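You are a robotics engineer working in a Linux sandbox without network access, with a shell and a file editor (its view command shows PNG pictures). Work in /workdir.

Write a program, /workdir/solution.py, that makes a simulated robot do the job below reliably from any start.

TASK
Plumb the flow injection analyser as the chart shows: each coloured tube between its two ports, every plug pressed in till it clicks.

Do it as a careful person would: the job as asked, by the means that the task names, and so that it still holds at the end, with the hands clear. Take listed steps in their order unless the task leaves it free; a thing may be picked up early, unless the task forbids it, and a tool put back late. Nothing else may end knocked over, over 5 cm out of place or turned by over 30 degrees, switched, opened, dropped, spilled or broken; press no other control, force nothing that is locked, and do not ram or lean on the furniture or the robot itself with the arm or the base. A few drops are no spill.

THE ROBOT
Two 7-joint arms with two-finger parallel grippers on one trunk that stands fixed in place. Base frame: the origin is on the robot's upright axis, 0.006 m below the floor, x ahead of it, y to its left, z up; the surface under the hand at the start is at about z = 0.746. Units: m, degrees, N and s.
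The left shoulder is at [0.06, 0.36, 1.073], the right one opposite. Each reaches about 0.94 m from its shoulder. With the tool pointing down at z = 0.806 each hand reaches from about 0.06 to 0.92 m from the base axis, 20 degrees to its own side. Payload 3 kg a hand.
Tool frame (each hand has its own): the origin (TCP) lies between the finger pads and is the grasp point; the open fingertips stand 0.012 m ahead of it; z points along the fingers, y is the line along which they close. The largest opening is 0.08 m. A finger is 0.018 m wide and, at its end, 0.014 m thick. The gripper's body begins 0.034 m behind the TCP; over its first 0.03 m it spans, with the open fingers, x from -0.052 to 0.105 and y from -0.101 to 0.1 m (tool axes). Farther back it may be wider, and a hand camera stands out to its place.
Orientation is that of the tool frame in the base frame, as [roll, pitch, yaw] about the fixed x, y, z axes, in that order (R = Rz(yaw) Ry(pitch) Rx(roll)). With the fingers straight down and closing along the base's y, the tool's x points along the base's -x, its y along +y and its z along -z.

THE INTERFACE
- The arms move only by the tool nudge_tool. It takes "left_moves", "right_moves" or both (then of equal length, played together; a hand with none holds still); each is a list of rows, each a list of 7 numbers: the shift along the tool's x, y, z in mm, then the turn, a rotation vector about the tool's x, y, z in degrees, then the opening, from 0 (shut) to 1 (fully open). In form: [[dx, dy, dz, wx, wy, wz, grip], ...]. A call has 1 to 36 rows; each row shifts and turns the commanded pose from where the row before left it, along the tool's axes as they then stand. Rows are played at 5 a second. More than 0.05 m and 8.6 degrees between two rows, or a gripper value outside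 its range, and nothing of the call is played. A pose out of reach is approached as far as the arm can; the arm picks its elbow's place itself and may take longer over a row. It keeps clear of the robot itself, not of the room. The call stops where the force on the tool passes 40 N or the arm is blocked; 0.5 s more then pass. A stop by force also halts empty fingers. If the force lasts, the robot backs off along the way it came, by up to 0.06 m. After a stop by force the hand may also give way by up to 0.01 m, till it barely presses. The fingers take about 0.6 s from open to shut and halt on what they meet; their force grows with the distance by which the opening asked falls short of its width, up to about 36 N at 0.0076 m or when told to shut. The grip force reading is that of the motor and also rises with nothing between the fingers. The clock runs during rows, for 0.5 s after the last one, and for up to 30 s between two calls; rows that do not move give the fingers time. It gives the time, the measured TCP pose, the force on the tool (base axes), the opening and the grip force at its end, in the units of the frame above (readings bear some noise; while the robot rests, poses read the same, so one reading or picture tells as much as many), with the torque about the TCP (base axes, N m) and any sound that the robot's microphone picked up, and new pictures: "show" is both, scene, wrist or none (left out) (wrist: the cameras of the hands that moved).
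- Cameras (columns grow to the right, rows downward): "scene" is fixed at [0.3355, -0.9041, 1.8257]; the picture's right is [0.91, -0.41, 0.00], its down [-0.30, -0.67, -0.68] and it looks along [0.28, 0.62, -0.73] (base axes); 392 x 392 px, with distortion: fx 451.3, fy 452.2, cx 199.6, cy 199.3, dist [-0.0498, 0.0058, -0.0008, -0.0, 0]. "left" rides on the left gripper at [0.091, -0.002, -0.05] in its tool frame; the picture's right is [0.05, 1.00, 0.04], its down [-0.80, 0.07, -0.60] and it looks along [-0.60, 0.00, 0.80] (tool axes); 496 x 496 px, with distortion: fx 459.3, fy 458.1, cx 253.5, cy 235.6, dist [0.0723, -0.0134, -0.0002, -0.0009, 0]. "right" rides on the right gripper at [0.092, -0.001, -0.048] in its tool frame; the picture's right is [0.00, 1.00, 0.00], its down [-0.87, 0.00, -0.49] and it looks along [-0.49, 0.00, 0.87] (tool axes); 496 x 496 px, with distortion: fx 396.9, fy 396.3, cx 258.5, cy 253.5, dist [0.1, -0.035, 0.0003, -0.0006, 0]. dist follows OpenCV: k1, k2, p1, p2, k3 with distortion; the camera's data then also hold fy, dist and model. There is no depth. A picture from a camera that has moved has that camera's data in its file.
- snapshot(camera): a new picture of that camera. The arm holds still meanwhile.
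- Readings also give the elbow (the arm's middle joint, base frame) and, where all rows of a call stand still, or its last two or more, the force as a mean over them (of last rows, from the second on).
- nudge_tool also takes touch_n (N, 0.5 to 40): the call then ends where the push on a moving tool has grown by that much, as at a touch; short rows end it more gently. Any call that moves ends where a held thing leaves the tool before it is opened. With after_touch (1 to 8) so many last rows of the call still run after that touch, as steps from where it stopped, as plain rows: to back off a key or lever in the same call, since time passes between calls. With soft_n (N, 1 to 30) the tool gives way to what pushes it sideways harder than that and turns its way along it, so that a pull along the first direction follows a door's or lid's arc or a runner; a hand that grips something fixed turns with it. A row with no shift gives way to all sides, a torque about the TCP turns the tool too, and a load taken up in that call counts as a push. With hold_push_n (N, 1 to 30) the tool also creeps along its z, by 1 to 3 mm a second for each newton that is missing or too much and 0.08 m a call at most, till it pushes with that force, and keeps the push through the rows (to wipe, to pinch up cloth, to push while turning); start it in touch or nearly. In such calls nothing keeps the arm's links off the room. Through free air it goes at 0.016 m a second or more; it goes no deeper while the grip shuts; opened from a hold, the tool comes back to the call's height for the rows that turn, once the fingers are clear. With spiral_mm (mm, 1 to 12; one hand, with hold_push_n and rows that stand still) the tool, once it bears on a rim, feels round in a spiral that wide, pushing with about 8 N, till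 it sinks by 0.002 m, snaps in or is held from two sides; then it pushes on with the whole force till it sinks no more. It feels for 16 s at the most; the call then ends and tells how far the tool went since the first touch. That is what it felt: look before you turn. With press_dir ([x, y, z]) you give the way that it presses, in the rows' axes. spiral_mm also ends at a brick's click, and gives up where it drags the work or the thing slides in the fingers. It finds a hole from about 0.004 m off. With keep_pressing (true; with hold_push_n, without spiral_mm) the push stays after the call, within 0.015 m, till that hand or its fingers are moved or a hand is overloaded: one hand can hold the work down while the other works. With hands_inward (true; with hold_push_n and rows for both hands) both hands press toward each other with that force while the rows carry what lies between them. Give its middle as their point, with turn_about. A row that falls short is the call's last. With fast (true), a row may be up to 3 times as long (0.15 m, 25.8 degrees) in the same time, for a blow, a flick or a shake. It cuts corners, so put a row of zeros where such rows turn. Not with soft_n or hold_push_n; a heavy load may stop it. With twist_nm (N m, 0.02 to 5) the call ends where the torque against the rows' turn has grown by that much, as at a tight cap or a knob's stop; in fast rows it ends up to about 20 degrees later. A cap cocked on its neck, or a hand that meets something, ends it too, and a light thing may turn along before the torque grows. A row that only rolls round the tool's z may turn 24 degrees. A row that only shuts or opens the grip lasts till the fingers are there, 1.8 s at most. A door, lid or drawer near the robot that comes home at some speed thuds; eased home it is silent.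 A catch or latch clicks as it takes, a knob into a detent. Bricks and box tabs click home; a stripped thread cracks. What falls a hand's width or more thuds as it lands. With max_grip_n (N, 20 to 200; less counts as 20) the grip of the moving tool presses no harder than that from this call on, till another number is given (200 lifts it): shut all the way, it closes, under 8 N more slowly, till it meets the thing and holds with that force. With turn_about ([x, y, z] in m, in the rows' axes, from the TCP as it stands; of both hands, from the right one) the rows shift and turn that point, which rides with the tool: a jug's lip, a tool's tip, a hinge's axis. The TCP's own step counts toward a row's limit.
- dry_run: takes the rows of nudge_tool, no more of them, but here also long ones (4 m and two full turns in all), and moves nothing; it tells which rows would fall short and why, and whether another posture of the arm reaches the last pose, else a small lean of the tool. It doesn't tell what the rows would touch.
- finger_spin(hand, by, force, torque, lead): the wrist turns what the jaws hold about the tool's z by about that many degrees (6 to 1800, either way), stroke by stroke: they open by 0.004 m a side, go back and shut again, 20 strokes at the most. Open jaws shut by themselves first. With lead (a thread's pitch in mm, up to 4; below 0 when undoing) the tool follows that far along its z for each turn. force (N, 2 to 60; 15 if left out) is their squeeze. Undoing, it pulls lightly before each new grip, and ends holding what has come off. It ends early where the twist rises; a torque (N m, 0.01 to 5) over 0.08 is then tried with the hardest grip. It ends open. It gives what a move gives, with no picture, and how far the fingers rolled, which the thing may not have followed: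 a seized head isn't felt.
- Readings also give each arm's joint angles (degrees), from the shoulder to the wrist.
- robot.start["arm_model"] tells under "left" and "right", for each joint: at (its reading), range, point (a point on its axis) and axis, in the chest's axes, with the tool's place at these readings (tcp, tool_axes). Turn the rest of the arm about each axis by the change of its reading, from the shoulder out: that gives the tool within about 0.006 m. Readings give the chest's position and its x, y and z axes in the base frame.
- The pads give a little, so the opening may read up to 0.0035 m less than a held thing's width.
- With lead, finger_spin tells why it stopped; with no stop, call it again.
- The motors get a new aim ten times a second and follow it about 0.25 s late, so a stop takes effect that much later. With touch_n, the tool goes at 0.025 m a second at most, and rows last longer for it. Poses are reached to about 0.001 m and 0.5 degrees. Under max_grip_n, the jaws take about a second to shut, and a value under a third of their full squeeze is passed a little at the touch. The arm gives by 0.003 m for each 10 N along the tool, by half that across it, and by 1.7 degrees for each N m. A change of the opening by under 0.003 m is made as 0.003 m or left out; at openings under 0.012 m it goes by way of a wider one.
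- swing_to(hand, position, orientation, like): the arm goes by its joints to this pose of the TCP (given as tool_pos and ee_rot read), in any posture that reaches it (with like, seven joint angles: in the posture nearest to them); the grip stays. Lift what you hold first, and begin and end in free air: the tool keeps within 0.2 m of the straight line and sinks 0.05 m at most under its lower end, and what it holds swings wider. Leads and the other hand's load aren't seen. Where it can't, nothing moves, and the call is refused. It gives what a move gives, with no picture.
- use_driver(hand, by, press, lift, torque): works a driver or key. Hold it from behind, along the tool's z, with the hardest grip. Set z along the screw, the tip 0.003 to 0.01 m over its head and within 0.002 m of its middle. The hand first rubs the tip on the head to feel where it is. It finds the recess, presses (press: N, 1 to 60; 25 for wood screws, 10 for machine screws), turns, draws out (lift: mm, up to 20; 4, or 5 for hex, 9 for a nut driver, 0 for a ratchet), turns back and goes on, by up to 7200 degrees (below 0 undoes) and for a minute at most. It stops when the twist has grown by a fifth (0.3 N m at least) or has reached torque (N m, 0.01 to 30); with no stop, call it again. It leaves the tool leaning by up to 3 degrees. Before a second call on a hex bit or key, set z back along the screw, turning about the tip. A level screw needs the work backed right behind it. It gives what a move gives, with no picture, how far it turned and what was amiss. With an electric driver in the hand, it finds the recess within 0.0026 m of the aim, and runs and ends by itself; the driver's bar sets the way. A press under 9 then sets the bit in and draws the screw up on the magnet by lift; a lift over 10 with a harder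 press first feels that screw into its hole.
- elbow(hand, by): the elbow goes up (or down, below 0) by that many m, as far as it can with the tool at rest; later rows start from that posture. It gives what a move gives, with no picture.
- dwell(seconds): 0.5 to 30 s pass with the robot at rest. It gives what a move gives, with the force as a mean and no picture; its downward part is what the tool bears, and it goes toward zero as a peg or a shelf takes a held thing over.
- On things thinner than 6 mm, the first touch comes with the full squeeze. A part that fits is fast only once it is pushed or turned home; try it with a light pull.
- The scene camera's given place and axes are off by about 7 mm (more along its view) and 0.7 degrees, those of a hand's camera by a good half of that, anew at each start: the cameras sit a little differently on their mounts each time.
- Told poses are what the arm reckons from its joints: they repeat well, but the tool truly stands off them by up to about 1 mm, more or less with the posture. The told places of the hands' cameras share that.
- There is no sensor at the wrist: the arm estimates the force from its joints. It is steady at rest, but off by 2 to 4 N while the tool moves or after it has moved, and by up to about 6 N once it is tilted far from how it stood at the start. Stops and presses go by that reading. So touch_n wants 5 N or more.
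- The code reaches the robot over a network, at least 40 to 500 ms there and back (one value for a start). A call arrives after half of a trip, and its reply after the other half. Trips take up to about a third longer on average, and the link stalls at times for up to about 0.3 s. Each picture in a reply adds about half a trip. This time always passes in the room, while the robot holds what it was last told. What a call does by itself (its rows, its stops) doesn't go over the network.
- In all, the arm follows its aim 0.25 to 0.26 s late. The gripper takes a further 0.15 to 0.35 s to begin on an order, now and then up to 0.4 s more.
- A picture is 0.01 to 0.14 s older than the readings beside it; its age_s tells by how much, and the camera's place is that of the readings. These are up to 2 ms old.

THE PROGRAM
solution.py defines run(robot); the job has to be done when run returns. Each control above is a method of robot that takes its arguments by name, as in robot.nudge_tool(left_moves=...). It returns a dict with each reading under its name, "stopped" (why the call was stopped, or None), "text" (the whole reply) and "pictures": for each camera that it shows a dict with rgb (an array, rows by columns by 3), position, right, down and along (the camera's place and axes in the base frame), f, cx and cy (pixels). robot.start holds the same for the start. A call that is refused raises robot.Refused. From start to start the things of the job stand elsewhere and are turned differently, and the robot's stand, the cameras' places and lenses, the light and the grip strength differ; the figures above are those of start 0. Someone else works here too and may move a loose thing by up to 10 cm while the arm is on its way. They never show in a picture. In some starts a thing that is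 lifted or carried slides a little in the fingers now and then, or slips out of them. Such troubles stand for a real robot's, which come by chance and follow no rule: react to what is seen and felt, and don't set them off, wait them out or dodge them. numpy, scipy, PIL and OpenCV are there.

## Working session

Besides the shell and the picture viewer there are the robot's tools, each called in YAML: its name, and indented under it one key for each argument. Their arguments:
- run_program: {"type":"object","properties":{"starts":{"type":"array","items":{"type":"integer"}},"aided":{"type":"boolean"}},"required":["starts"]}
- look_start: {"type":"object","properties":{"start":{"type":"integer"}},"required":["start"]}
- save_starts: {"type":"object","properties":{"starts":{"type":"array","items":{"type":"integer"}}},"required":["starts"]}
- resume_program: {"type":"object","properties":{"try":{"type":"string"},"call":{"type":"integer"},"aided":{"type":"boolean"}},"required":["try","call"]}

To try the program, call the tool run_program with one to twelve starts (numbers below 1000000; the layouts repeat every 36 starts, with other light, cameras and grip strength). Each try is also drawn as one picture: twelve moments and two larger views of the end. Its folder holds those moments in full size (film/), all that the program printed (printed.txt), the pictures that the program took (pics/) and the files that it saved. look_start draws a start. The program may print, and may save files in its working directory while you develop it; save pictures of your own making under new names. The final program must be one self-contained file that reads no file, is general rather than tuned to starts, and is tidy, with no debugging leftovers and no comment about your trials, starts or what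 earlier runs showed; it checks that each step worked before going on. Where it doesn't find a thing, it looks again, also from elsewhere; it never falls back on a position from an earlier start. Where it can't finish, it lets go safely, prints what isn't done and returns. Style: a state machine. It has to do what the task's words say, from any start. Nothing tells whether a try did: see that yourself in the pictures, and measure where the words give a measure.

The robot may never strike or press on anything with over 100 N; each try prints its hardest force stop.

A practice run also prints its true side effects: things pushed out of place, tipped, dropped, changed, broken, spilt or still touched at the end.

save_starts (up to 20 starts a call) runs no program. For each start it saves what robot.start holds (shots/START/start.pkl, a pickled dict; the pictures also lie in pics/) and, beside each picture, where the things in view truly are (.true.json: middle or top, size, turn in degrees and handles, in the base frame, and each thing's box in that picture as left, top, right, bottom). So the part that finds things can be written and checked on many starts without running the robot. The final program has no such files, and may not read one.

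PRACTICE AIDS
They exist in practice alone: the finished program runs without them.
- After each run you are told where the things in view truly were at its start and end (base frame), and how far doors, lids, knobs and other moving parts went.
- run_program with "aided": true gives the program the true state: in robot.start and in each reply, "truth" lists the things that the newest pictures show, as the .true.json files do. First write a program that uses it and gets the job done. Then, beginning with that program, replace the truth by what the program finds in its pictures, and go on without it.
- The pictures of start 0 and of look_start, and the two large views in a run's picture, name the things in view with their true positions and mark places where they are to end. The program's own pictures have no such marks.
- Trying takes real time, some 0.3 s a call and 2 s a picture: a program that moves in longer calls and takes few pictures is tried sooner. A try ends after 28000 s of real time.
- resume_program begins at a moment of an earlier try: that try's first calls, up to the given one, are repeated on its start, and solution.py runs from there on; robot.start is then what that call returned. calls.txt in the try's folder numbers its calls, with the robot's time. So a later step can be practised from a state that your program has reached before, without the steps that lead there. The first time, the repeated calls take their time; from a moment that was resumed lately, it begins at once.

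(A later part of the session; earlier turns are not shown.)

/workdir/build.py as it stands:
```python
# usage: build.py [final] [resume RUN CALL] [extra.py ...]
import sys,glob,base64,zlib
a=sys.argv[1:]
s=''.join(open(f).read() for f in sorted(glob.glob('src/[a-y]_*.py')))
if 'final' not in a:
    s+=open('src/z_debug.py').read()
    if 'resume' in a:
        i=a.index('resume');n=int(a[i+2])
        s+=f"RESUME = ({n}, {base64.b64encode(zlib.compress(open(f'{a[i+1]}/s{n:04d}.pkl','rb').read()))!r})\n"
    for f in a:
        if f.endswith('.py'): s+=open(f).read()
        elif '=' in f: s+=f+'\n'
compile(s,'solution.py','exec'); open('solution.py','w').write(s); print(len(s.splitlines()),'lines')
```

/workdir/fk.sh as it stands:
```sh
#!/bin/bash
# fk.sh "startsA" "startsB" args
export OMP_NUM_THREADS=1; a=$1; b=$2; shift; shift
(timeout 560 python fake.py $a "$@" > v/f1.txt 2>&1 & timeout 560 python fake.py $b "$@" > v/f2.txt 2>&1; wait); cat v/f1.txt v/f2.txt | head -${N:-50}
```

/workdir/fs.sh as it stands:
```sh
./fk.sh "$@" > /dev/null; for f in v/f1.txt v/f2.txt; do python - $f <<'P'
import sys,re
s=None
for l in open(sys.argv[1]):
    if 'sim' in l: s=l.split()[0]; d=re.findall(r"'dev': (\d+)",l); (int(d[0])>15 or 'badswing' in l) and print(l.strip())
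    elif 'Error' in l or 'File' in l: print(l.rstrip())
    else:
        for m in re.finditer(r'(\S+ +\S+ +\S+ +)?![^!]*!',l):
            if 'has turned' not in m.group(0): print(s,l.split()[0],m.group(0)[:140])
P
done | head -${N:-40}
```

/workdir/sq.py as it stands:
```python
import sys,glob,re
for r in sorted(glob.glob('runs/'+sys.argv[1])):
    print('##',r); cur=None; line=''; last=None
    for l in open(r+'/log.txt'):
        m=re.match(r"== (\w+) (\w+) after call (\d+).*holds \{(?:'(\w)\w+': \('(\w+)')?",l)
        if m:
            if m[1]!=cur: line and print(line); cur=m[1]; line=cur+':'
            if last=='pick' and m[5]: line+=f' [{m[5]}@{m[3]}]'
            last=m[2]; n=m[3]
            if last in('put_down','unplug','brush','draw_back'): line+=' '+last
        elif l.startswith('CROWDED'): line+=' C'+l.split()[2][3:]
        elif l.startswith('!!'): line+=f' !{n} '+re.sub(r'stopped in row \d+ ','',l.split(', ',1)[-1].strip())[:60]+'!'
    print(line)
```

View /workdir/v/hang_b.png

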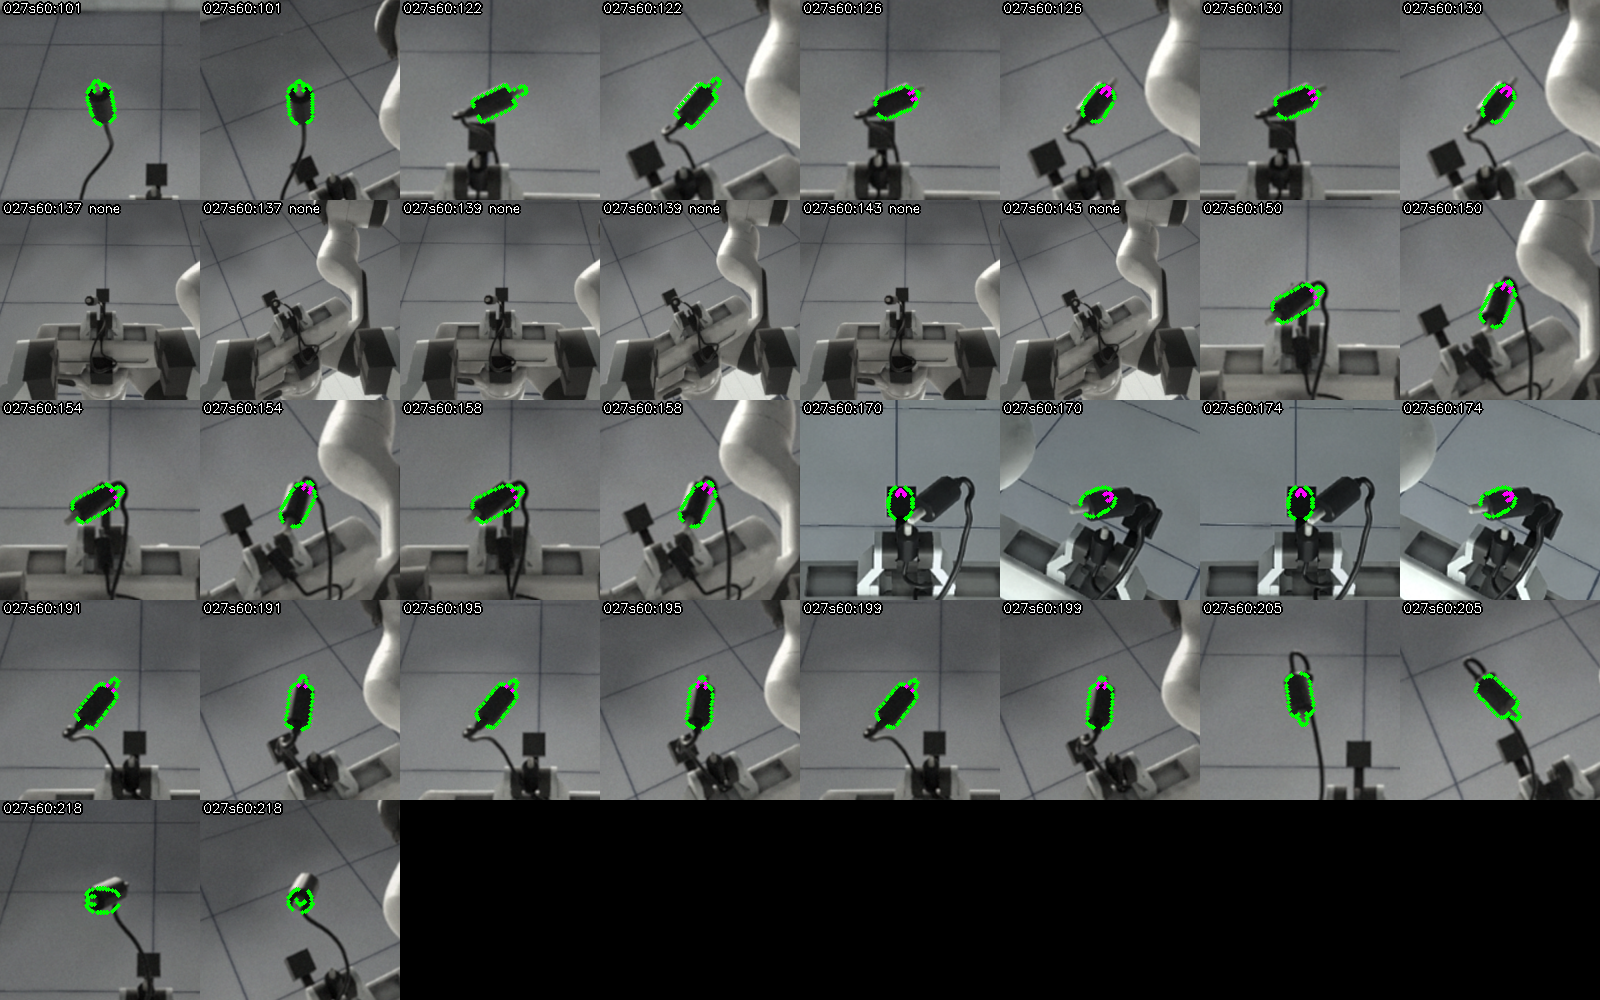

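```bash
cd /workdir && cat fake.py | cut -c1-200
```

```text
# kinematic stand-in: fake.py starts... [slip=p] [v]
exec(open('off.py').read())
import json,collections,builtins,traceback
ARG=dict(a.split('=') for a in sys.argv[1:] if '=' in a); SLIP=float(ARG.get('slip',0)); VERB='v' in sys.argv
PAN=L('v/panels.pkl');ROOMS=L('v/rooms.pkl');LAY=L('v/lay.pkl')
LINKS={'blue':((0,0),(1,0)),'yellow':((0,1),(1,1)),'red':((0,2),(2,1)),'green':((1,2),(2,0)),'orange':((2,2),(3,0)),'purple':((3,1),(4,0)),'black':((4,1),(4,2))}
class Fake:
    class Refused(Exception): pass
    def __init__(s,n):
        s.start=L(f'shots/{n}/start.pkl');r=Rig(s);s.ch=r.chains;s.q={h:r.joints(h) for h in HANDS};s.P={h:r.pose(h) for h in HANDS};s.w=dict.fromkeys(HANDS,.08);s.t=0;s.n=collections.Counter()
    def reply(s,text=''):
        d=dict(stopped=None,text=text,time=s.t)
        for h in HANDS: d.update({h+'_tool_pos':s.P[h].p,h+'_ee_rot':Rotation.from_matrix(s.P[h].R).as_euler('xyz',degrees=True),h+'_joint angles':np.degrees(s.q[h]),h+'_width':s.w[h],h+'_ft_force':[0
        return d
    def dwell(s,seconds): s.t+=seconds;return s.reply()
    def swing_to(s,hand,position,orientation,like):
        q=s.ch[hand].solve(s.P[hand],np.radians(like))
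        if q is None: s.n['badswing']+=1;raise s.Refused('swing')
        dev=norm(s.ch[hand].forward((q+s.q[hand])/2)[0].p-s.P[hand].p);s.n['dev']=max(s.n['dev'],round(dev*1000))
        s.q[hand]=q;s.t+=2;s.n['swing']+=1;return s.reply()
    def nudge_tool(s,**k):
        s.n['call']+=1;s.t+=.8
        for h in HANDS:
            for r in np.array(k.get(h+'_moves',[])):
                if norm(r[:3])>50 or norm(r[3:6])>8.6: raise s.Refused('row too long')
                P=s.P[h].then(Pose(r[:3]/1000,Rotation.from_rotvec(r[3:6],degrees=True).as_matrix()));q=s.ch[h].solve(P,s.q[h])
                if q is None: return s.reply()
                s.P[h],s.q[h],s.w[h]=P,q,max(r[6]*.08,.012)
        s.t+=.2*max(len(k.get(h+'_moves',[])) for h in HANDS)
        return s.reply('heard: snap' if G['state']=='press' and G['job'].tip_to_port()[2]>.007 else '')
G={};rng=np.random.default_rng(int(ARG.get('seed',0)))
class Dummy:
    def __init__(s,hand=None): s.hand=hand;s.view=s;s.image=np.zeros((2,2,4));s.rgb=np.ones((2,2,3));s.likeness=lambda *a:np.zeros((2,2))
    def correct(s,*a): pass
    def sample(s,p,im=None): return np.zeros(p.shape[:2]) if im.ndim==2 else np.ones((*p.shape[:2],4))
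def look(s,h): s.robot.t+=.6;s.robot.n['pic']+=1;return Dummy(h)
Rig.look=look
def Witness(v,p,c,k): d=Dummy(v.hand);d.colour=c;return d
AirWitness=Witness;Job.witness=lambda j,v,colour=None,kind=0:Witness(v,0,colour or j.colour,0);Palette=lambda *a:Dummy();find_panel=lambda *a:G['panel'];calibrate=lambda v,p:(p,{h:np.zeros(6) for h in
read_chart=lambda *a:(LINKS,*G['chart']);track=lambda v,p,*a:p;anchor=lambda *a:True;shows_empty=lambda *a:False;sharpen=lambda w,p,s:p
find_standing=lambda v,*a:Body(Pose(np.zeros(3),np.eye(3)),G['bott']*(1 if v.hand=='left' else 9),edges=G['bott']*(1 if v.hand=='left' else 9))
find_lying=lambda w,*a:[Fit(p,1,[1]) for p in G['plugs'][w.colour]]
def trace_tube(w,p,l):
    o=max(G['plugs'][w.colour],key=lambda q:norm(q.p-p.p));t=np.linspace(0,1,400)[:,None];c=[p.backed(.017).p,p.backed(.135).p,o.backed(.135).p,o.backed(.017).p]
    B=(1-t)**3*c[0]+3*t*(1-t)**2*c[1]+3*t*t*(1-t)*c[2]+t**3*c[3];d=np.diff(B,axis=0);sl=np.cumsum(norm(d))
    return [Pose(B[i]-UP*min(.005,.0007*n),frame(-d[i],UP)) for n in range(1,int(l/.005)+1) for i in [min(np.searchsorted(sl,.005*n),398)]]
def noisy(p,mm,deg): return Pose(p.out(rng.normal(size=3)*mm/1000),p.R@Rotation.from_rotvec(rng.normal(size=3)*deg,degrees=True).as_matrix())
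locate=lambda w,g,sp,sl:Fit(noisy(g,np.array([.7,.2,.7])*(sp is IN_FINGERS),np.array([.5,float(ARG.get('lean',3)),0])*(sp is IN_FINGERS)),1,[1])
fit_plug=lambda w,g,*a:Fit(noisy(g,1,[2,2,0]),1,[1])
def find_hanging(w,top,hang=0):
    j=G['job'];(h,hold),=j.holds.items();b=G['bent'];tc=hold.kind!='rear' and hold.grip.R[2,0]<0
    p=j.rig.pose(h).out([.04 if tc else -.03,0,0])-hold.hang*UP;d=heading(rng.uniform(0,360));tilt=[rng.uniform(5,15),rng.uniform(25,65),rng.uniform(50,130)][min(b,2)]
    ax=-UP*np.cos(np.radians(tilt))+d*np.sin(np.radians(tilt))
    return Fit(Pose(p+rng.normal(size=3)*tilt/5000*[1,1,0]+UP*tilt**2/200000,frame(ax,EX)),1,[1])
Job.grips=lambda s,h,hold:h!=G.get('slipped')
def drop(j,at):
    for _ in range(99):
        c=at+rng.normal(size=3)*.03;ps=[Pose(c+.04*heading(a),frame(heading(a+rng.normal()*40),UP)).at_height(j.panel.table+.0065) for a in rng.uniform(0,360,2)]
        if not j.panel.covers([p.p for p in ps]).any(): break
    G['plugs'][j.colour]=[p.at_height(j.panel.z+.0065) if j.panel.covers(p.p) else p for p in ps]
def find_crossing(*a): return float(rng.uniform(0,360)) if rng.random()<float(ARG.get('cross',0)) else None
AB=dict(brush='BR',search='se',pick='PK',catch='CA',change_hands='CH',hand_over='HO',bring_first='B1',bring_second='B2',release='OK',unplug='UN',put_down='PD')
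def print(t):
    ln=[f.lineno for f in traceback.extract_tb(sys.exc_info()[2]) if 'i_job' in f.filename][1:]
    if 'tube can' in t: G['why']=str([(G['panel'].pose.into(p.p).round(2).tolist(),round(bearing(p.R[:,2]))) for p in G['plugs'][G['job'].colour]])
    G['out'].append('!'+t.split(':')[-1].strip()[:22]+f'{ln}'+G.pop('why','')+'!' if 'all tubes' not in t else '');G['bad']+='all tubes' not in t
_fw=Rig.find_way
def explain(r,goals):
    st=r.stance();P={**st.poses,**goals};q={h:r.chains[h].reach(P[h]) for h in HANDS}
    def g(P,q):
        x=r.gaps({h:r.body(h,P[h],q[h]) for h in HANDS},goals);n=['arms']+[h[0]+k for h in goals for k in ['floor',*r.room]];return f'{n[x.argmin()]}{x.min()*1000:.0f}'
    return f"<{g(st.poses,st.joints)} e{[round(r.chains[h].ease(st.joints[h])) for h in HANDS]}>"+('unreach' if any(v is None for v in q.values()) else f"<{g(P,q)} e{[round(r.chains[h].ease(q[h])) for
def fw(r,vias,goals,allowed):
    try: return _fw(r,vias,goals,allowed)
    except Setback:
        G['why']=explain(r,goals);G['last']=(r,r.reply,vias,goals,allowed);raise
Rig.find_way=fw
_go=Rig.go
def go(r,*c,**k):
    try: return _go(r,*c,**k)
    except Setback:
        G['why']=explain(r,c[0]);G['last']=(r,r.reply,None,c[0],None);raise
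Rig.go=go
_step=Job.step
def step(j,state):
    G['job']=j;n=G['state']=state.__name__
    if G['bad']>=int(ARG.get('max',3)): return None
    if n=='next_tube': G['bent']=0;G['out'].append('\n   '+str(j.waiting()[:1])[2:5])
    if n in AB: G['out'].append(AB[n])
    if n=='bring_first': G['bent']+=1;G['out'].append(j.plan.fitter[0]+'%.1f'%j.plan.cost)
    if n=='release': G['out'].append(f'{j.seat.port[0]}{j.seat.port[1]}:{j.seat.yaw:.0f}/{j.seat.slant}')
    if n in('catch','change_hands','hand_over','bring_first','bring_second','line_up') and rng.random()<SLIP:
        h=G['slipped']=list(j.holds)[rng.integers(len(j.holds))];G['out'].append('~slip')
        if len(j.holds)==1 and not j.seated: drop(j,j.rig.pose(h).p)
        j.setbacks.append(n);j.streaks[n]+=1;r=_step(j,j.take_stock);G['slipped']=None;return r
    if ARG.get('halt')==n and G.get('prev')==n: G['halt']=1;return None
    t=time.process_time();r=_step(j,state);G['cpu'][n]+=time.process_time()-t
    if n=='put_down' and j.colour in j.lying: drop(j,j.lying[j.colour]);G['bent']+=1
    return r
Job.step=step
def play(s):
    base=s%100;P=Panel(PAN[base]);plugs={c:[Pose(*p) for p in v] for c,v in LAY[base].items()}
    ch,half,bott=ROOMS.get(base) or ((np.array([.96,-.24,P.table+.13]),chart_pose(EX,-14).R),CHART_HALF,ROOMS[0][2])
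    if s>=100:
        r=np.random.default_rng(s);v=P.values.copy();v[0]=min(v[0]+r.uniform(-.04,.02),.765);v[1]+=r.uniform(-.03,.03);v[3]=r.uniform(-33,33);P=Panel(v)
        for c,(a,b) in plugs.items():
            m=Pose(a.p+r.uniform(-.02,.02,3)*[1,1,0],turn(UP,r.uniform(-25,25))).then(Pose(-a.p,np.eye(3)));plugs[c]=[m.then(a),m.then(b)]
    G.update(panel=P,plugs=plugs,chart=(Pose(*ch),half),bott=bott,out=[],bad=0,bent=0,cpu=collections.Counter())
    f=Fake(base if s<100 else s%24);t=time.process_time()
    try: Job(f).run()
    except Exception: traceback.print_exc();G['bad']+=1
    txt=' '.join(G['out']).split('\n')
    builtins.print(s,P.values[:4].round(2),f'sim {f.t:.0f} cpu {time.process_time()-t:.0f}',dict(f.n),*['\n'+l[:330] for l in txt if '!' in l or VERB and len(l)>8],flush=True)
    if VERB: builtins.print({k:round(v) for k,v in G['cpu'].items() if v>1})
if __name__=='__main__':
    for s in sys.argv[1:]:
        if s.isdigit(): play(int(s))
```

```bash
cd /workdir && sed -i 's/^Job.grips=lambda/way_round=lambda *a:1\nJob.grips=lambda/' fake.py && time ./fs.sh "0 3 14 19 20 21 103 120" "1 2 5 7 16 22 23 114 121"; grep -h sim v/f1.txt v/f2.txt | cut -c1-120
```

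```text
  File "/workdir/fake.py", line 118, in <module>
  File "/workdir/fake.py", line 103, in play
KeyError: 14
  File "/workdir/fake.py", line 118, in <module>
  File "/workdir/fake.py", line 103, in play
KeyError: 23
0 [  0.67  -0.04   0.79 -19.2 ] sim 1309 cpu 16 {'call': 630, 'pic': 145, 'dev': 5, 'swing': 39}
3 [ 0.71 -0.09  0.78  6.55] sim 1354 cpu 21 {'call': 651, 'pic': 149, 'dev': 5, 'swing': 41}
1 [ 0.63  0.12  0.78 -0.31] sim 1311 cpu 22 {'call': 626, 'dev': 4, 'swing': 42, 'pic': 141}
2 [  0.63  -0.11   0.79 -15.48] sim 1241 cpu 16 {'call': 596, 'pic': 133, 'dev': 7, 'swing': 48}
5 [  0.67  -0.08   0.78 -25.28] sim 1232 cpu 18 {'call': 598, 'pic': 133, 'dev': 6, 'swing': 41}
7 [ 0.67  0.01  0.79 18.94] sim 1185 cpu 13 {'call': 588, 'pic': 129, 'dev': 6, 'swing': 30}
16 [  0.65   0.08   0.77 -23.8 ] sim 1399 cpu 18 {'call': 657, 'pic': 153, 'dev': 6, 'swing': 53}
22 [ 0.75 -0.02  0.78  3.7 ] sim 1403 cpu 22 {'call': 662, 'pic': 153, 'dev': 8, 'swing': 43}
real	1m52.397s
user	2m26.556s
sys	0m0.263s
```

```bash
cd /workdir && time ./fs.sh "6 9 15 20 100 101 102 103 105 106 107 203 220 202" "109 115 116 120 122 200 201 205 206 207 209 215 216 222"; grep -h sim v/f1.txt v/f2.txt | wc -l; cat v/f1.txt v/f2.txt | grep '!' | cut -c1-250
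```

```text
201 blu blu se PK !the tube can't be reac[393, 379][([0.2, -0.17, -0.04], 0), ([0.2, -0.12, -0.04], 1)]!
201 blu !the tube can't be reac[393, 379][([0.2, -0.17, -0.04], 0), ([0.2, -0.12, -0.04], 1)]!
201 blu !the tube can't be reac[393, 379][([0.2, -0.17, -0.04], 0), ([0.2, -0.12, -0.04], 1)]!
28
   blu se PK !the tube can't be reac[393, 379][([0.2, -0.17, -0.04], 0), ([0.2, -0.12, -0.04], 1)]! PK !the tube can't be reac[393, 379][([0.2, -0.17, -0.04], 0), ([0.2, -0.12, -0.04], 1)]! PK !the tube can't be reac[393, 379][([0.2, -0.17, -0.04], 0
real	4m24.772s
user	8m23.520s
sys	0m0.269s
```

```bash
cd /workdir && python build.py x6.py
```

```text
2288 lines
```

run_program:
  starts: [60,64,49,40,66,67]
  aided: true

```text
start 60: the program ran to its end; ended at 1921 s after 1129 calls; force stops 0; side effects: none; picture: runs/028_start60/film.png
truly, at the start (base frame, m): blue tube middle [0.692, -0.394, 0.746]; blue luer plug middle [0.736, -0.336, 0.75], turned -57.0 degrees; blue luer plug middle [0.763, -0.376, 0.75], turned -57.0 degrees; yellow tube middle [0.526, -0.349, 0.748]; yellow luer plug middle [0.571, -0.293, 0.75], turned -59.0 degrees; yellow luer plug middle [0.597, -0.333, 0.75], turned -59.0 degrees; red tube middle [0.634, 0.206, 0.746]; red luer plug middle [0.702, 0.23, 0.75], turned -90.0 degrees; red luer plug middle [0.702, 0.182, 0.75], turned -90.0 degrees; green tube middle [0.433, 0.201, 0.746]; green luer plug middle [0.5, 0.229, 0.75], turned -87.0 degrees; green luer plug middle [0.503, 0.181, 0.75], turned -87.0 degrees; orange tube middle [0.557, -0.392, 0.746]; orange luer plug middle [0.627, -0.41, 0.75], turned -124.0 degrees; orange luer plug middle [0.6, -0.45, 0.75], turned -124.0 degrees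; purple tube middle [0.68, 0.317, 0.746]
truly, at the end (base frame, m): blue tube middle [0.741, 0.03, 0.83]; blue luer plug middle [0.701, 0.004, 0.798], turned 145.0 degrees; blue luer plug middle [0.719, 0.071, 0.8], turned -95.0 degrees; yellow tube middle [0.652, 0.075, 0.828]; yellow luer plug middle [0.653, 0.017, 0.798], turned 47.0 degrees; yellow luer plug middle [0.672, 0.084, 0.798], turned -135.0 degrees; red tube middle [0.629, 0.025, 0.84]; red luer plug middle [0.624, 0.097, 0.798], turned -35.0 degrees; red luer plug middle [0.636, -0.05, 0.799], turned 128.0 degrees; green tube middle [0.635, -0.033, 0.843]; green luer plug middle [0.606, 0.03, 0.799], turned 69.0 degrees; green luer plug middle [0.683, -0.063, 0.799], turned 131.0 degrees; orange tube middle [0.625, -0.093, 0.831]; orange luer plug middle [0.588, -0.037, 0.799], turned -50.0 degrees; orange luer plug middle [0.665, -0.13, 0.8], turned -135.0 degrees; purple tube middle [0.657, -0.155, 0.831]
all tubes are plumbed (0 setbacks)

start 64: the program ran to its end; ended at 1578 s after 1009 calls; force stops 0; side effects: none; picture: runs/028_start64/film.png
truly, at the start (base frame, m): blue tube middle [0.651, -0.397, 0.74]; blue luer plug middle [0.724, -0.394, 0.744], turned -107.0 degrees; blue luer plug middle [0.709, -0.44, 0.744], turned -107.0 degrees; yellow tube middle [0.422, -0.341, 0.74]; yellow luer plug middle [0.494, -0.34, 0.744], turned -109.0 degrees; yellow luer plug middle [0.478, -0.386, 0.744], turned -109.0 degrees; red tube middle [0.729, 0.16, 0.74]; red luer plug middle [0.8, 0.148, 0.744], turned -119.0 degrees; red luer plug middle [0.776, 0.106, 0.744], turned -119.0 degrees; green tube middle [0.446, 0.03, 0.74]; green luer plug middle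 [0.516, 0.045, 0.744], turned -97.0 degrees; green luer plug middle [0.51, -0.002, 0.744], turned -97.0 degrees; orange tube middle [0.534, -0.529, 0.74]; orange luer plug middle [0.577, -0.471, 0.744], turned -57.0 degrees; orange luer plug middle [0.604, -0.512, 0.744], turned -57.0 degrees; purple tube middle [0.832, 0.124, 0.74]
truly, at the end (base frame, m): blue tube middle [0.736, -0.025, 0.828]; blue luer plug middle [0.704, -0.058, 0.791], turned 57.0 degrees; blue luer plug middle [0.703, 0.01, 0.791], turned 10.0 degrees; yellow tube middle [0.689, -0.028, 0.817]; yellow luer plug middle [0.655, -0.059, 0.792], turned 87.0 degrees; yellow luer plug middle [0.654, 0.009, 0.792], turned -7.0 degrees; red tube middle [0.608, -0.07, 0.828]; red luer plug middle [0.606, 0.008, 0.791], turned 45.0 degrees; red luer plug middle [0.656, -0.127, 0.791], turned 136.0 degrees; green tube middle [0.675, -0.07, 0.823]; green luer plug middle [0.705, -0.126, 0.791], turned 166.0 degrees; green luer plug middle [0.607, -0.06, 0.791], turned 36.0 degrees; orange tube middle [0.675, -0.148, 0.819]; orange luer plug middle [0.706, -0.194, 0.791], turned 131.0 degrees; orange luer plug middle [0.608, -0.128, 0.791], turned -62.0 degrees; purple tube middle [0.684, -0.213, 0.833]
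all tubes are plumbed (0 setbacks)

start 49: the program ran to its end; ended at 1601 s after 1030 calls; force stops 0; side effects: none; picture: runs/028_start49/film.png
truly, at the start (base frame, m): blue tube middle [0.741, -0.323, 0.749]; blue luer plug middle [0.807, -0.291, 0.753], turned -84.0 degrees; blue luer plug middle [0.812, -0.339, 0.753], turned -84.0 degrees; yellow tube middle [0.528, -0.282, 0.749]; yellow luer plug middle [0.6, -0.285, 0.753], turned -112.0 degrees; yellow luer plug middle [0.582, -0.329, 0.753], turned -112.0 degrees; red tube middle [0.675, 0.249, 0.749]; red luer plug middle [0.748, 0.249, 0.753], turned -109.0 degrees; red luer plug middle [0.732, 0.204, 0.753], turned -110.0 degrees; green tube middle [0.589, 0.182, 0.749]; green luer plug middle [0.65, 0.22, 0.753], turned -77.0 degrees; green luer plug middle [0.662, 0.176, 0.753], turned -76.0 degrees; orange tube middle [0.656, -0.339, 0.749]; orange luer plug middle [0.726, -0.32, 0.753], turned -94.0 degrees; orange luer plug middle [0.722, -0.368, 0.753], turned -94.0 degrees; purple tube middle [0.77, 0.327, 0.749]
truly, at the end (base frame, m): blue tube middle [0.818, 0.064, 0.83]; blue luer plug middle [0.782, 0.028, 0.801], turned -151.0 degrees; blue luer plug middle [0.784, 0.097, 0.801], turned 53.0 degrees; yellow tube middle [0.749, 0.049, 0.822]; yellow luer plug middle [0.733, 0.029, 0.802], turned 109.0 degrees; yellow luer plug middle [0.735, 0.098, 0.802], turned 31.0 degrees; red tube middle [0.732, 0.039, 0.837]; red luer plug middle [0.731, -0.04, 0.802], turned 173.0 degrees; red luer plug middle [0.686, 0.099, 0.801], turned 152.0 degrees; green tube middle [0.736, 0.002, 0.85]; green luer plug middle [0.684, 0.03, 0.802], turned 145.0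 degrees; green luer plug middle [0.781, -0.041, 0.803], turned -150.0 degrees; orange tube middle [0.736, -0.066, 0.843]; orange luer plug middle [0.683, -0.039, 0.801], turned 113.0 degrees; orange luer plug middle [0.779, -0.11, 0.801], turned 159.0 degrees; purple tube middle [0.759, -0.141, 0.84]
all tubes are plumbed (0 setbacks)

start 40: the program ran to its end; ended at 1603 s after 1040 calls; force stops 0; side effects: none; picture: runs/028_start40/film.png
truly, at the start (base frame, m): blue tube middle [0.731, -0.354, 0.734]; blue luer plug middle [0.802, -0.339, 0.738], turned -97.0 degrees; blue luer plug middle [0.795, -0.387, 0.738], turned -97.0 degrees; yellow tube middle [0.523, -0.269, 0.734]; yellow luer plug middle [0.584, -0.231, 0.738], turned -78.0 degrees; yellow luer plug middle [0.594, -0.278, 0.738], turned -78.0 degrees; red tube middle [0.66, 0.154, 0.734]; red luer plug middle [0.724, 0.185, 0.738], turned -84.0 degrees; red luer plug middle [0.729, 0.137, 0.738], turned -84.0 degrees; green tube middle [0.549, 0.215, 0.734]; green luer plug middle [0.618, 0.198, 0.738], turned -123.0 degrees; green luer plug middle [0.592, 0.158, 0.738], turned -124.0 degrees; orange tube middle [0.687, -0.498, 0.734]; orange luer plug middle [0.73, -0.441, 0.738], turned -57.0 degrees; orange luer plug middle [0.756, -0.481, 0.738], turned -57.0 degrees; purple tube middle [0.68, 0.293, 0.735]
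truly, at the end (base frame, m): blue tube middle [0.792, 0.001, 0.821]; blue luer plug middle [0.764, 0.024, 0.783], turned 88.0 degrees; blue luer plug middle [0.769, -0.041, 0.783], turned 58.0 degrees; yellow tube middle [0.752, -0.015, 0.805]; yellow luer plug middle [0.718, 0.021, 0.783], turned -163.0 degrees; yellow luer plug middle [0.723, -0.043, 0.783], turned -73.0 degrees; red tube middle [0.719, -0.039, 0.814]; red luer plug middle [0.727, -0.108, 0.783], turned 111.0 degrees; red luer plug middle [0.672, 0.018, 0.784], turned -65.0 degrees; green tube middle [0.739, -0.062, 0.821]; green luer plug middle [0.676, -0.047, 0.783], turned -137.0 degrees; green luer plug middle [0.773, -0.105, 0.783], turned -174.0 degrees; orange tube middle [0.745, -0.119, 0.827]; orange luer plug middle [0.681, -0.112, 0.784], turned -36.0 degrees; orange luer plug middle [0.778, -0.17, 0.783], turned -90.0 degrees; purple tube middle [0.779, -0.184, 0.811]
all tubes are plumbed (0 setbacks)

start 66: the program ran to its end; ended at 2098 s after 1158 calls; force stops 0; side effects: none; picture: runs/028_start66/film.png
truly, at the start (base frame, m): blue tube middle [0.791, -0.354, 0.756]; blue luer plug middle [0.81, -0.326, 0.751], turned -63.0 degrees; blue luer plug middle [0.831, -0.368, 0.751], turned -63.0 degrees; yellow tube middle [0.56, -0.232, 0.748]; yellow luer plug middle [0.616, -0.187, 0.751], turned -71.0 degrees; yellow luer plug middle [0.631, -0.233, 0.751], turned -71.0 degrees; red tube middle [0.85, 0.194, 0.748]; red luer plug middle [0.911, 0.231, 0.751], turned -78.0 degrees; red luer plug middle [0.921, 0.184, 0.751], turned -78.0 degrees; green tube middle [0.602, 0.162, 0.748]; green luer plug middle [0.667, 0.191, 0.751], turned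 -86.0 degrees; green luer plug middle [0.671, 0.143, 0.751], turned -86.0 degrees; orange tube middle [0.691, -0.322, 0.748]; orange luer plug middle [0.757, -0.294, 0.751], turned -87.0 degrees; orange luer plug middle [0.759, -0.342, 0.751], turned -87.0 degrees; purple tube middle [0.727, 0.26, 0.748]
truly, at the end (base frame, m): blue tube middle [0.797, 0.024, 0.813]; blue luer plug middle [0.804, 0.003, 0.797], turned 141.0 degrees; blue luer plug middle [0.797, 0.068, 0.797], turned 71.0 degrees; yellow tube middle [0.769, 0.017, 0.814]; yellow luer plug middle [0.757, -0.002, 0.798], turned -116.0 degrees; yellow luer plug middle [0.75, 0.064, 0.797], turned 41.0 degrees; red tube middle [0.754, 0.002, 0.819]; red luer plug middle [0.765, -0.067, 0.797], turned 141.0 degrees; red luer plug middle [0.704, 0.058, 0.797], turned -71.0 degrees; green tube middle [0.779, -0.021, 0.832]; green luer plug middle [0.811, -0.062, 0.797], turned 127.0 degrees; green luer plug middle [0.711, -0.007, 0.797], turned -54.0 degrees; orange tube middle [0.761, -0.097, 0.837]; orange luer plug middle [0.719, -0.072, 0.797], turned 49.0 degrees; orange luer plug middle [0.819, -0.127, 0.797], turned -158.0 degrees; purple tube middle [0.777, -0.167, 0.821]
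all tubes are plumbed (4 setbacks)

start 67: the program ran to its end; ended at 2266 s after 1426 calls; force stops 0; side effects: none; picture: runs/028_start67/film.png
truly, at the start (base frame, m): blue tube middle [0.652, -0.197, 0.739]; blue luer plug middle [0.711, -0.155, 0.743], turned -74.0 degrees; blue luer plug middle [0.724, -0.201, 0.743], turned -74.0 degrees; yellow tube middle [0.54, -0.086, 0.739]; yellow luer plug middle [0.612, -0.089, 0.743], turned -112.0 degrees; yellow luer plug middle [0.594, -0.134, 0.743], turned -112.0 degrees; red tube middle [0.849, 0.411, 0.739]; red luer plug middle [0.921, 0.405, 0.743], turned -114.0 degrees; red luer plug middle [0.902, 0.361, 0.743], turned -114.0 degrees; green tube middle [0.608, 0.443, 0.739]; green luer plug middle [0.68, 0.453, 0.743], turned -101.0 degrees; green luer plug middle [0.67, 0.406, 0.743], turned -101.0 degrees; orange tube middle [0.441, -0.187, 0.739]; orange luer plug middle [0.513, -0.192, 0.743], turned -114.0 degrees; orange luer plug middle [0.493, -0.236, 0.743], turned -114.0 degrees; purple tube middle [0.717, 0.55, 0.739]
truly, at the end (base frame, m): blue tube middle [0.739, 0.187, 0.82]; blue luer plug middle [0.69, 0.183, 0.792], turned -125.0 degrees; blue luer plug middle [0.745, 0.225, 0.791], turned 88.0 degrees; yellow tube middle [0.67, 0.262, 0.81]; yellow luer plug middle [0.66, 0.223, 0.791], turned -18.0 degrees; yellow luer plug middle [0.715, 0.265, 0.791], turned -160.0 degrees; red tube middle [0.658, 0.227, 0.825]; red luer plug middle [0.686, 0.304, 0.792], turned 13.0 degrees; red luer plug middle [0.605, 0.181, 0.791], turned -156.0 degrees; green tube middle [0.644, 0.211, 0.824]; green luer plug middle [0.63, 0.262, 0.792], turned -79.0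 degrees; green luer plug middle [0.635, 0.142, 0.791], turned -29.0 degrees; orange tube middle [0.567, 0.168, 0.813]; orange luer plug middle [0.575, 0.221, 0.791], turned 14.0 degrees; orange luer plug middle [0.58, 0.1, 0.791], turned -93.0 degrees; purple tube middle [0.563, 0.081, 0.811]
all tubes are plumbed (7 setbacks)
```

```bash
cd /workdir && ls && python sq.py '028_start6[67]' | head -120
```

```text
build.py
e1.py
ed.py
fake.py
fin.py
fin2.py
fk.sh
fs.sh
hv.py
lg.py
me.py
mf.py
mont.py
mp.py
mr.py
mv.py
mz.py
off.py
old
pd.py
pics
pr.py
pv.py
runs
see.py
sheet.py
shots
solution.py
sq.py
src
start0
t1.py
t2.py
t27.py
t3.py
t32.py
t_an.py
t_b.py
t_b1.py
t_b2.py
t_comp.py
t_cr2.py
t_cross.py
t_dims.py
t_gap.py
t_grip.py
t_h2.py
t_hang.py
t_ho.py
t_hook.py
t_kin.py
t_lay.py
t_lu.py
t_lying.py
t_mir.py
t_mir2.py
t_null.py
t_ob.py
t_panel.py
t_pinch.py
t_pk.py
t_plan.py
t_press.py
t_press2.py
t_press3.py
t_reg.py
t_sh.py
t_tail.py
t_tail2.py
t_v.py
t_way.py
tab.py
th.py
tl.py
to.py
tp.py
tq.py
tr.py
tv.py
v
vl.py
why.py
x1.py
x2.py
x3.py
x4.py
x5.py
x6.py
## runs/028_start66
None:
blue: C34 [tube@57] !71 change_hands: (left hand): the held thing left the tool; the! !89 change_hands: (left hand): the held thing left the tool; the! !110 change_hands: (left hand): the held thing left the tool; the! put_down [body@134]
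yellow: C29 [tube@295]
red: [body@435]
green: [front@576]
orange: C34 [tube@728]
purple: C29 [tube@877]
black: !1010 pick: the tube isn't where it seemed to lie! [front@1034]
None: !1155 !! all tubes are plumbed!
## runs/028_start67
None:
blue: C34 [tube@58] !124 hand_over: the plug has turned in the fingers!
yellow: C29 [tube@295]
red: [body@456]
green: C28 [tube@621]
orange: C34 [tube@793]
purple: C29 [tube@952] !982 hand_over: the plug has turned in the fingers! draw_back brush !1159 line_up: no straight way! !1164 bring_second: the port can't be reached with this grip! !1166 bring_second: the port can't be reached with this grip! !1168 bring_second: the port can't be reached with this grip! put_down unplug !1237 hand_over: the plug has turned in the fingers!
black: [body@1293]
None: !1422 !! all tubes are plumbed!
```

```bash
cd /workdir && cat build.py && wc -l src/*.py && cat x6.py
```

```text
# usage: build.py [final] [resume RUN CALL] [extra.py ...]
import sys,glob,base64,zlib
a=sys.argv[1:]
s=''.join(open(f).read() for f in sorted(glob.glob('src/[a-y]_*.py')))
if 'final' not in a:
    s+=open('src/z_debug.py').read()
    if 'resume' in a:
        i=a.index('resume');n=int(a[i+2])
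        s+=f"RESUME = ({n}, {base64.b64encode(zlib.compress(open(f'{a[i+1]}/s{n:04d}.pkl','rb').read()))!r})\n"
    for f in a:
        if f.endswith('.py'): s+=open(f).read()
        elif '=' in f: s+=f+'\n'
compile(s,'solution.py','exec'); open('solution.py','w').write(s); print(len(s.splitlines()),'lines')
   168 src/a_base.py
   156 src/b_panel.py
    88 src/c_colour.py
   345 src/d_plug.py
    78 src/e_kin.py
    93 src/f_body.py
   252 src/g_rig.py
   166 src/h_plan.py
   807 src/i_job.py
   108 src/z_debug.py
  2261 total
_pick = Job.pick
D['crowded'] = set()
def pick(self):
    rig = self.rig
    if self.colour not in D['crowded']:
        D['crowded'].add(self.colour)
        place = self.lying[self.colour]; hand = "left" if place[1] > 0 else "right"
        outward = bearing(place - rig.chains[hand].points[0])
        far = self.witness(self.view_of(hand, place, outward - 100 * SIDE[hand], 18, 0.32))
        plugs = [fit.plug for fit in self.lying_plugs(far)]
        if len(plugs) == 2 and 0.03 < norm(plugs[0].p - plugs[1].p) < 0.055:
            mid = Pose((plugs[0].p + plugs[1].p) / 2, frame(unit((plugs[0].R[:, 2] + plugs[1].R[:, 2]) * [1, 1, 0]), UP))
            tool = self.landing(mid, Hold('body', cross_grip(0, 0), 0)).shifted(0.004 * UP)
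            st = np.reshape([(*p + 0.02 * UP, 0.01) for p in self.plugged_places()], (-1, 4))
            if rig.strain({hand: tool}, 0.075) < 5 and arm_body(rig.chains[hand], rig.joints(hand), tool, 0.075).clearance(st) > 0.004:
                rig.asked[hand] = 0.075
                rig.travel({hand: tool.shifted(0.05 * UP)}, rig.floor + 0.19)
                with contextlib.suppress(Setback):
                    rig.move(hand, tool, touch_n=8)
                    w = (0.028, 0.034, 0.029, 0.04)[len(D['crowded']) % 4]
                    for x in (0.06, 0.05, 0.042, w): rig.jaws(hand, x)
                    rig.call('dwell', seconds=2.0)
                    for x in (w + 0.005, w + 0.012, 0.06): rig.jaws(hand, x)
                    log('CROWDED', self.colour, w)
                rig.move(hand, tool.shifted(0.06 * UP))
    return _pick(self)
Job.pick = pick
```

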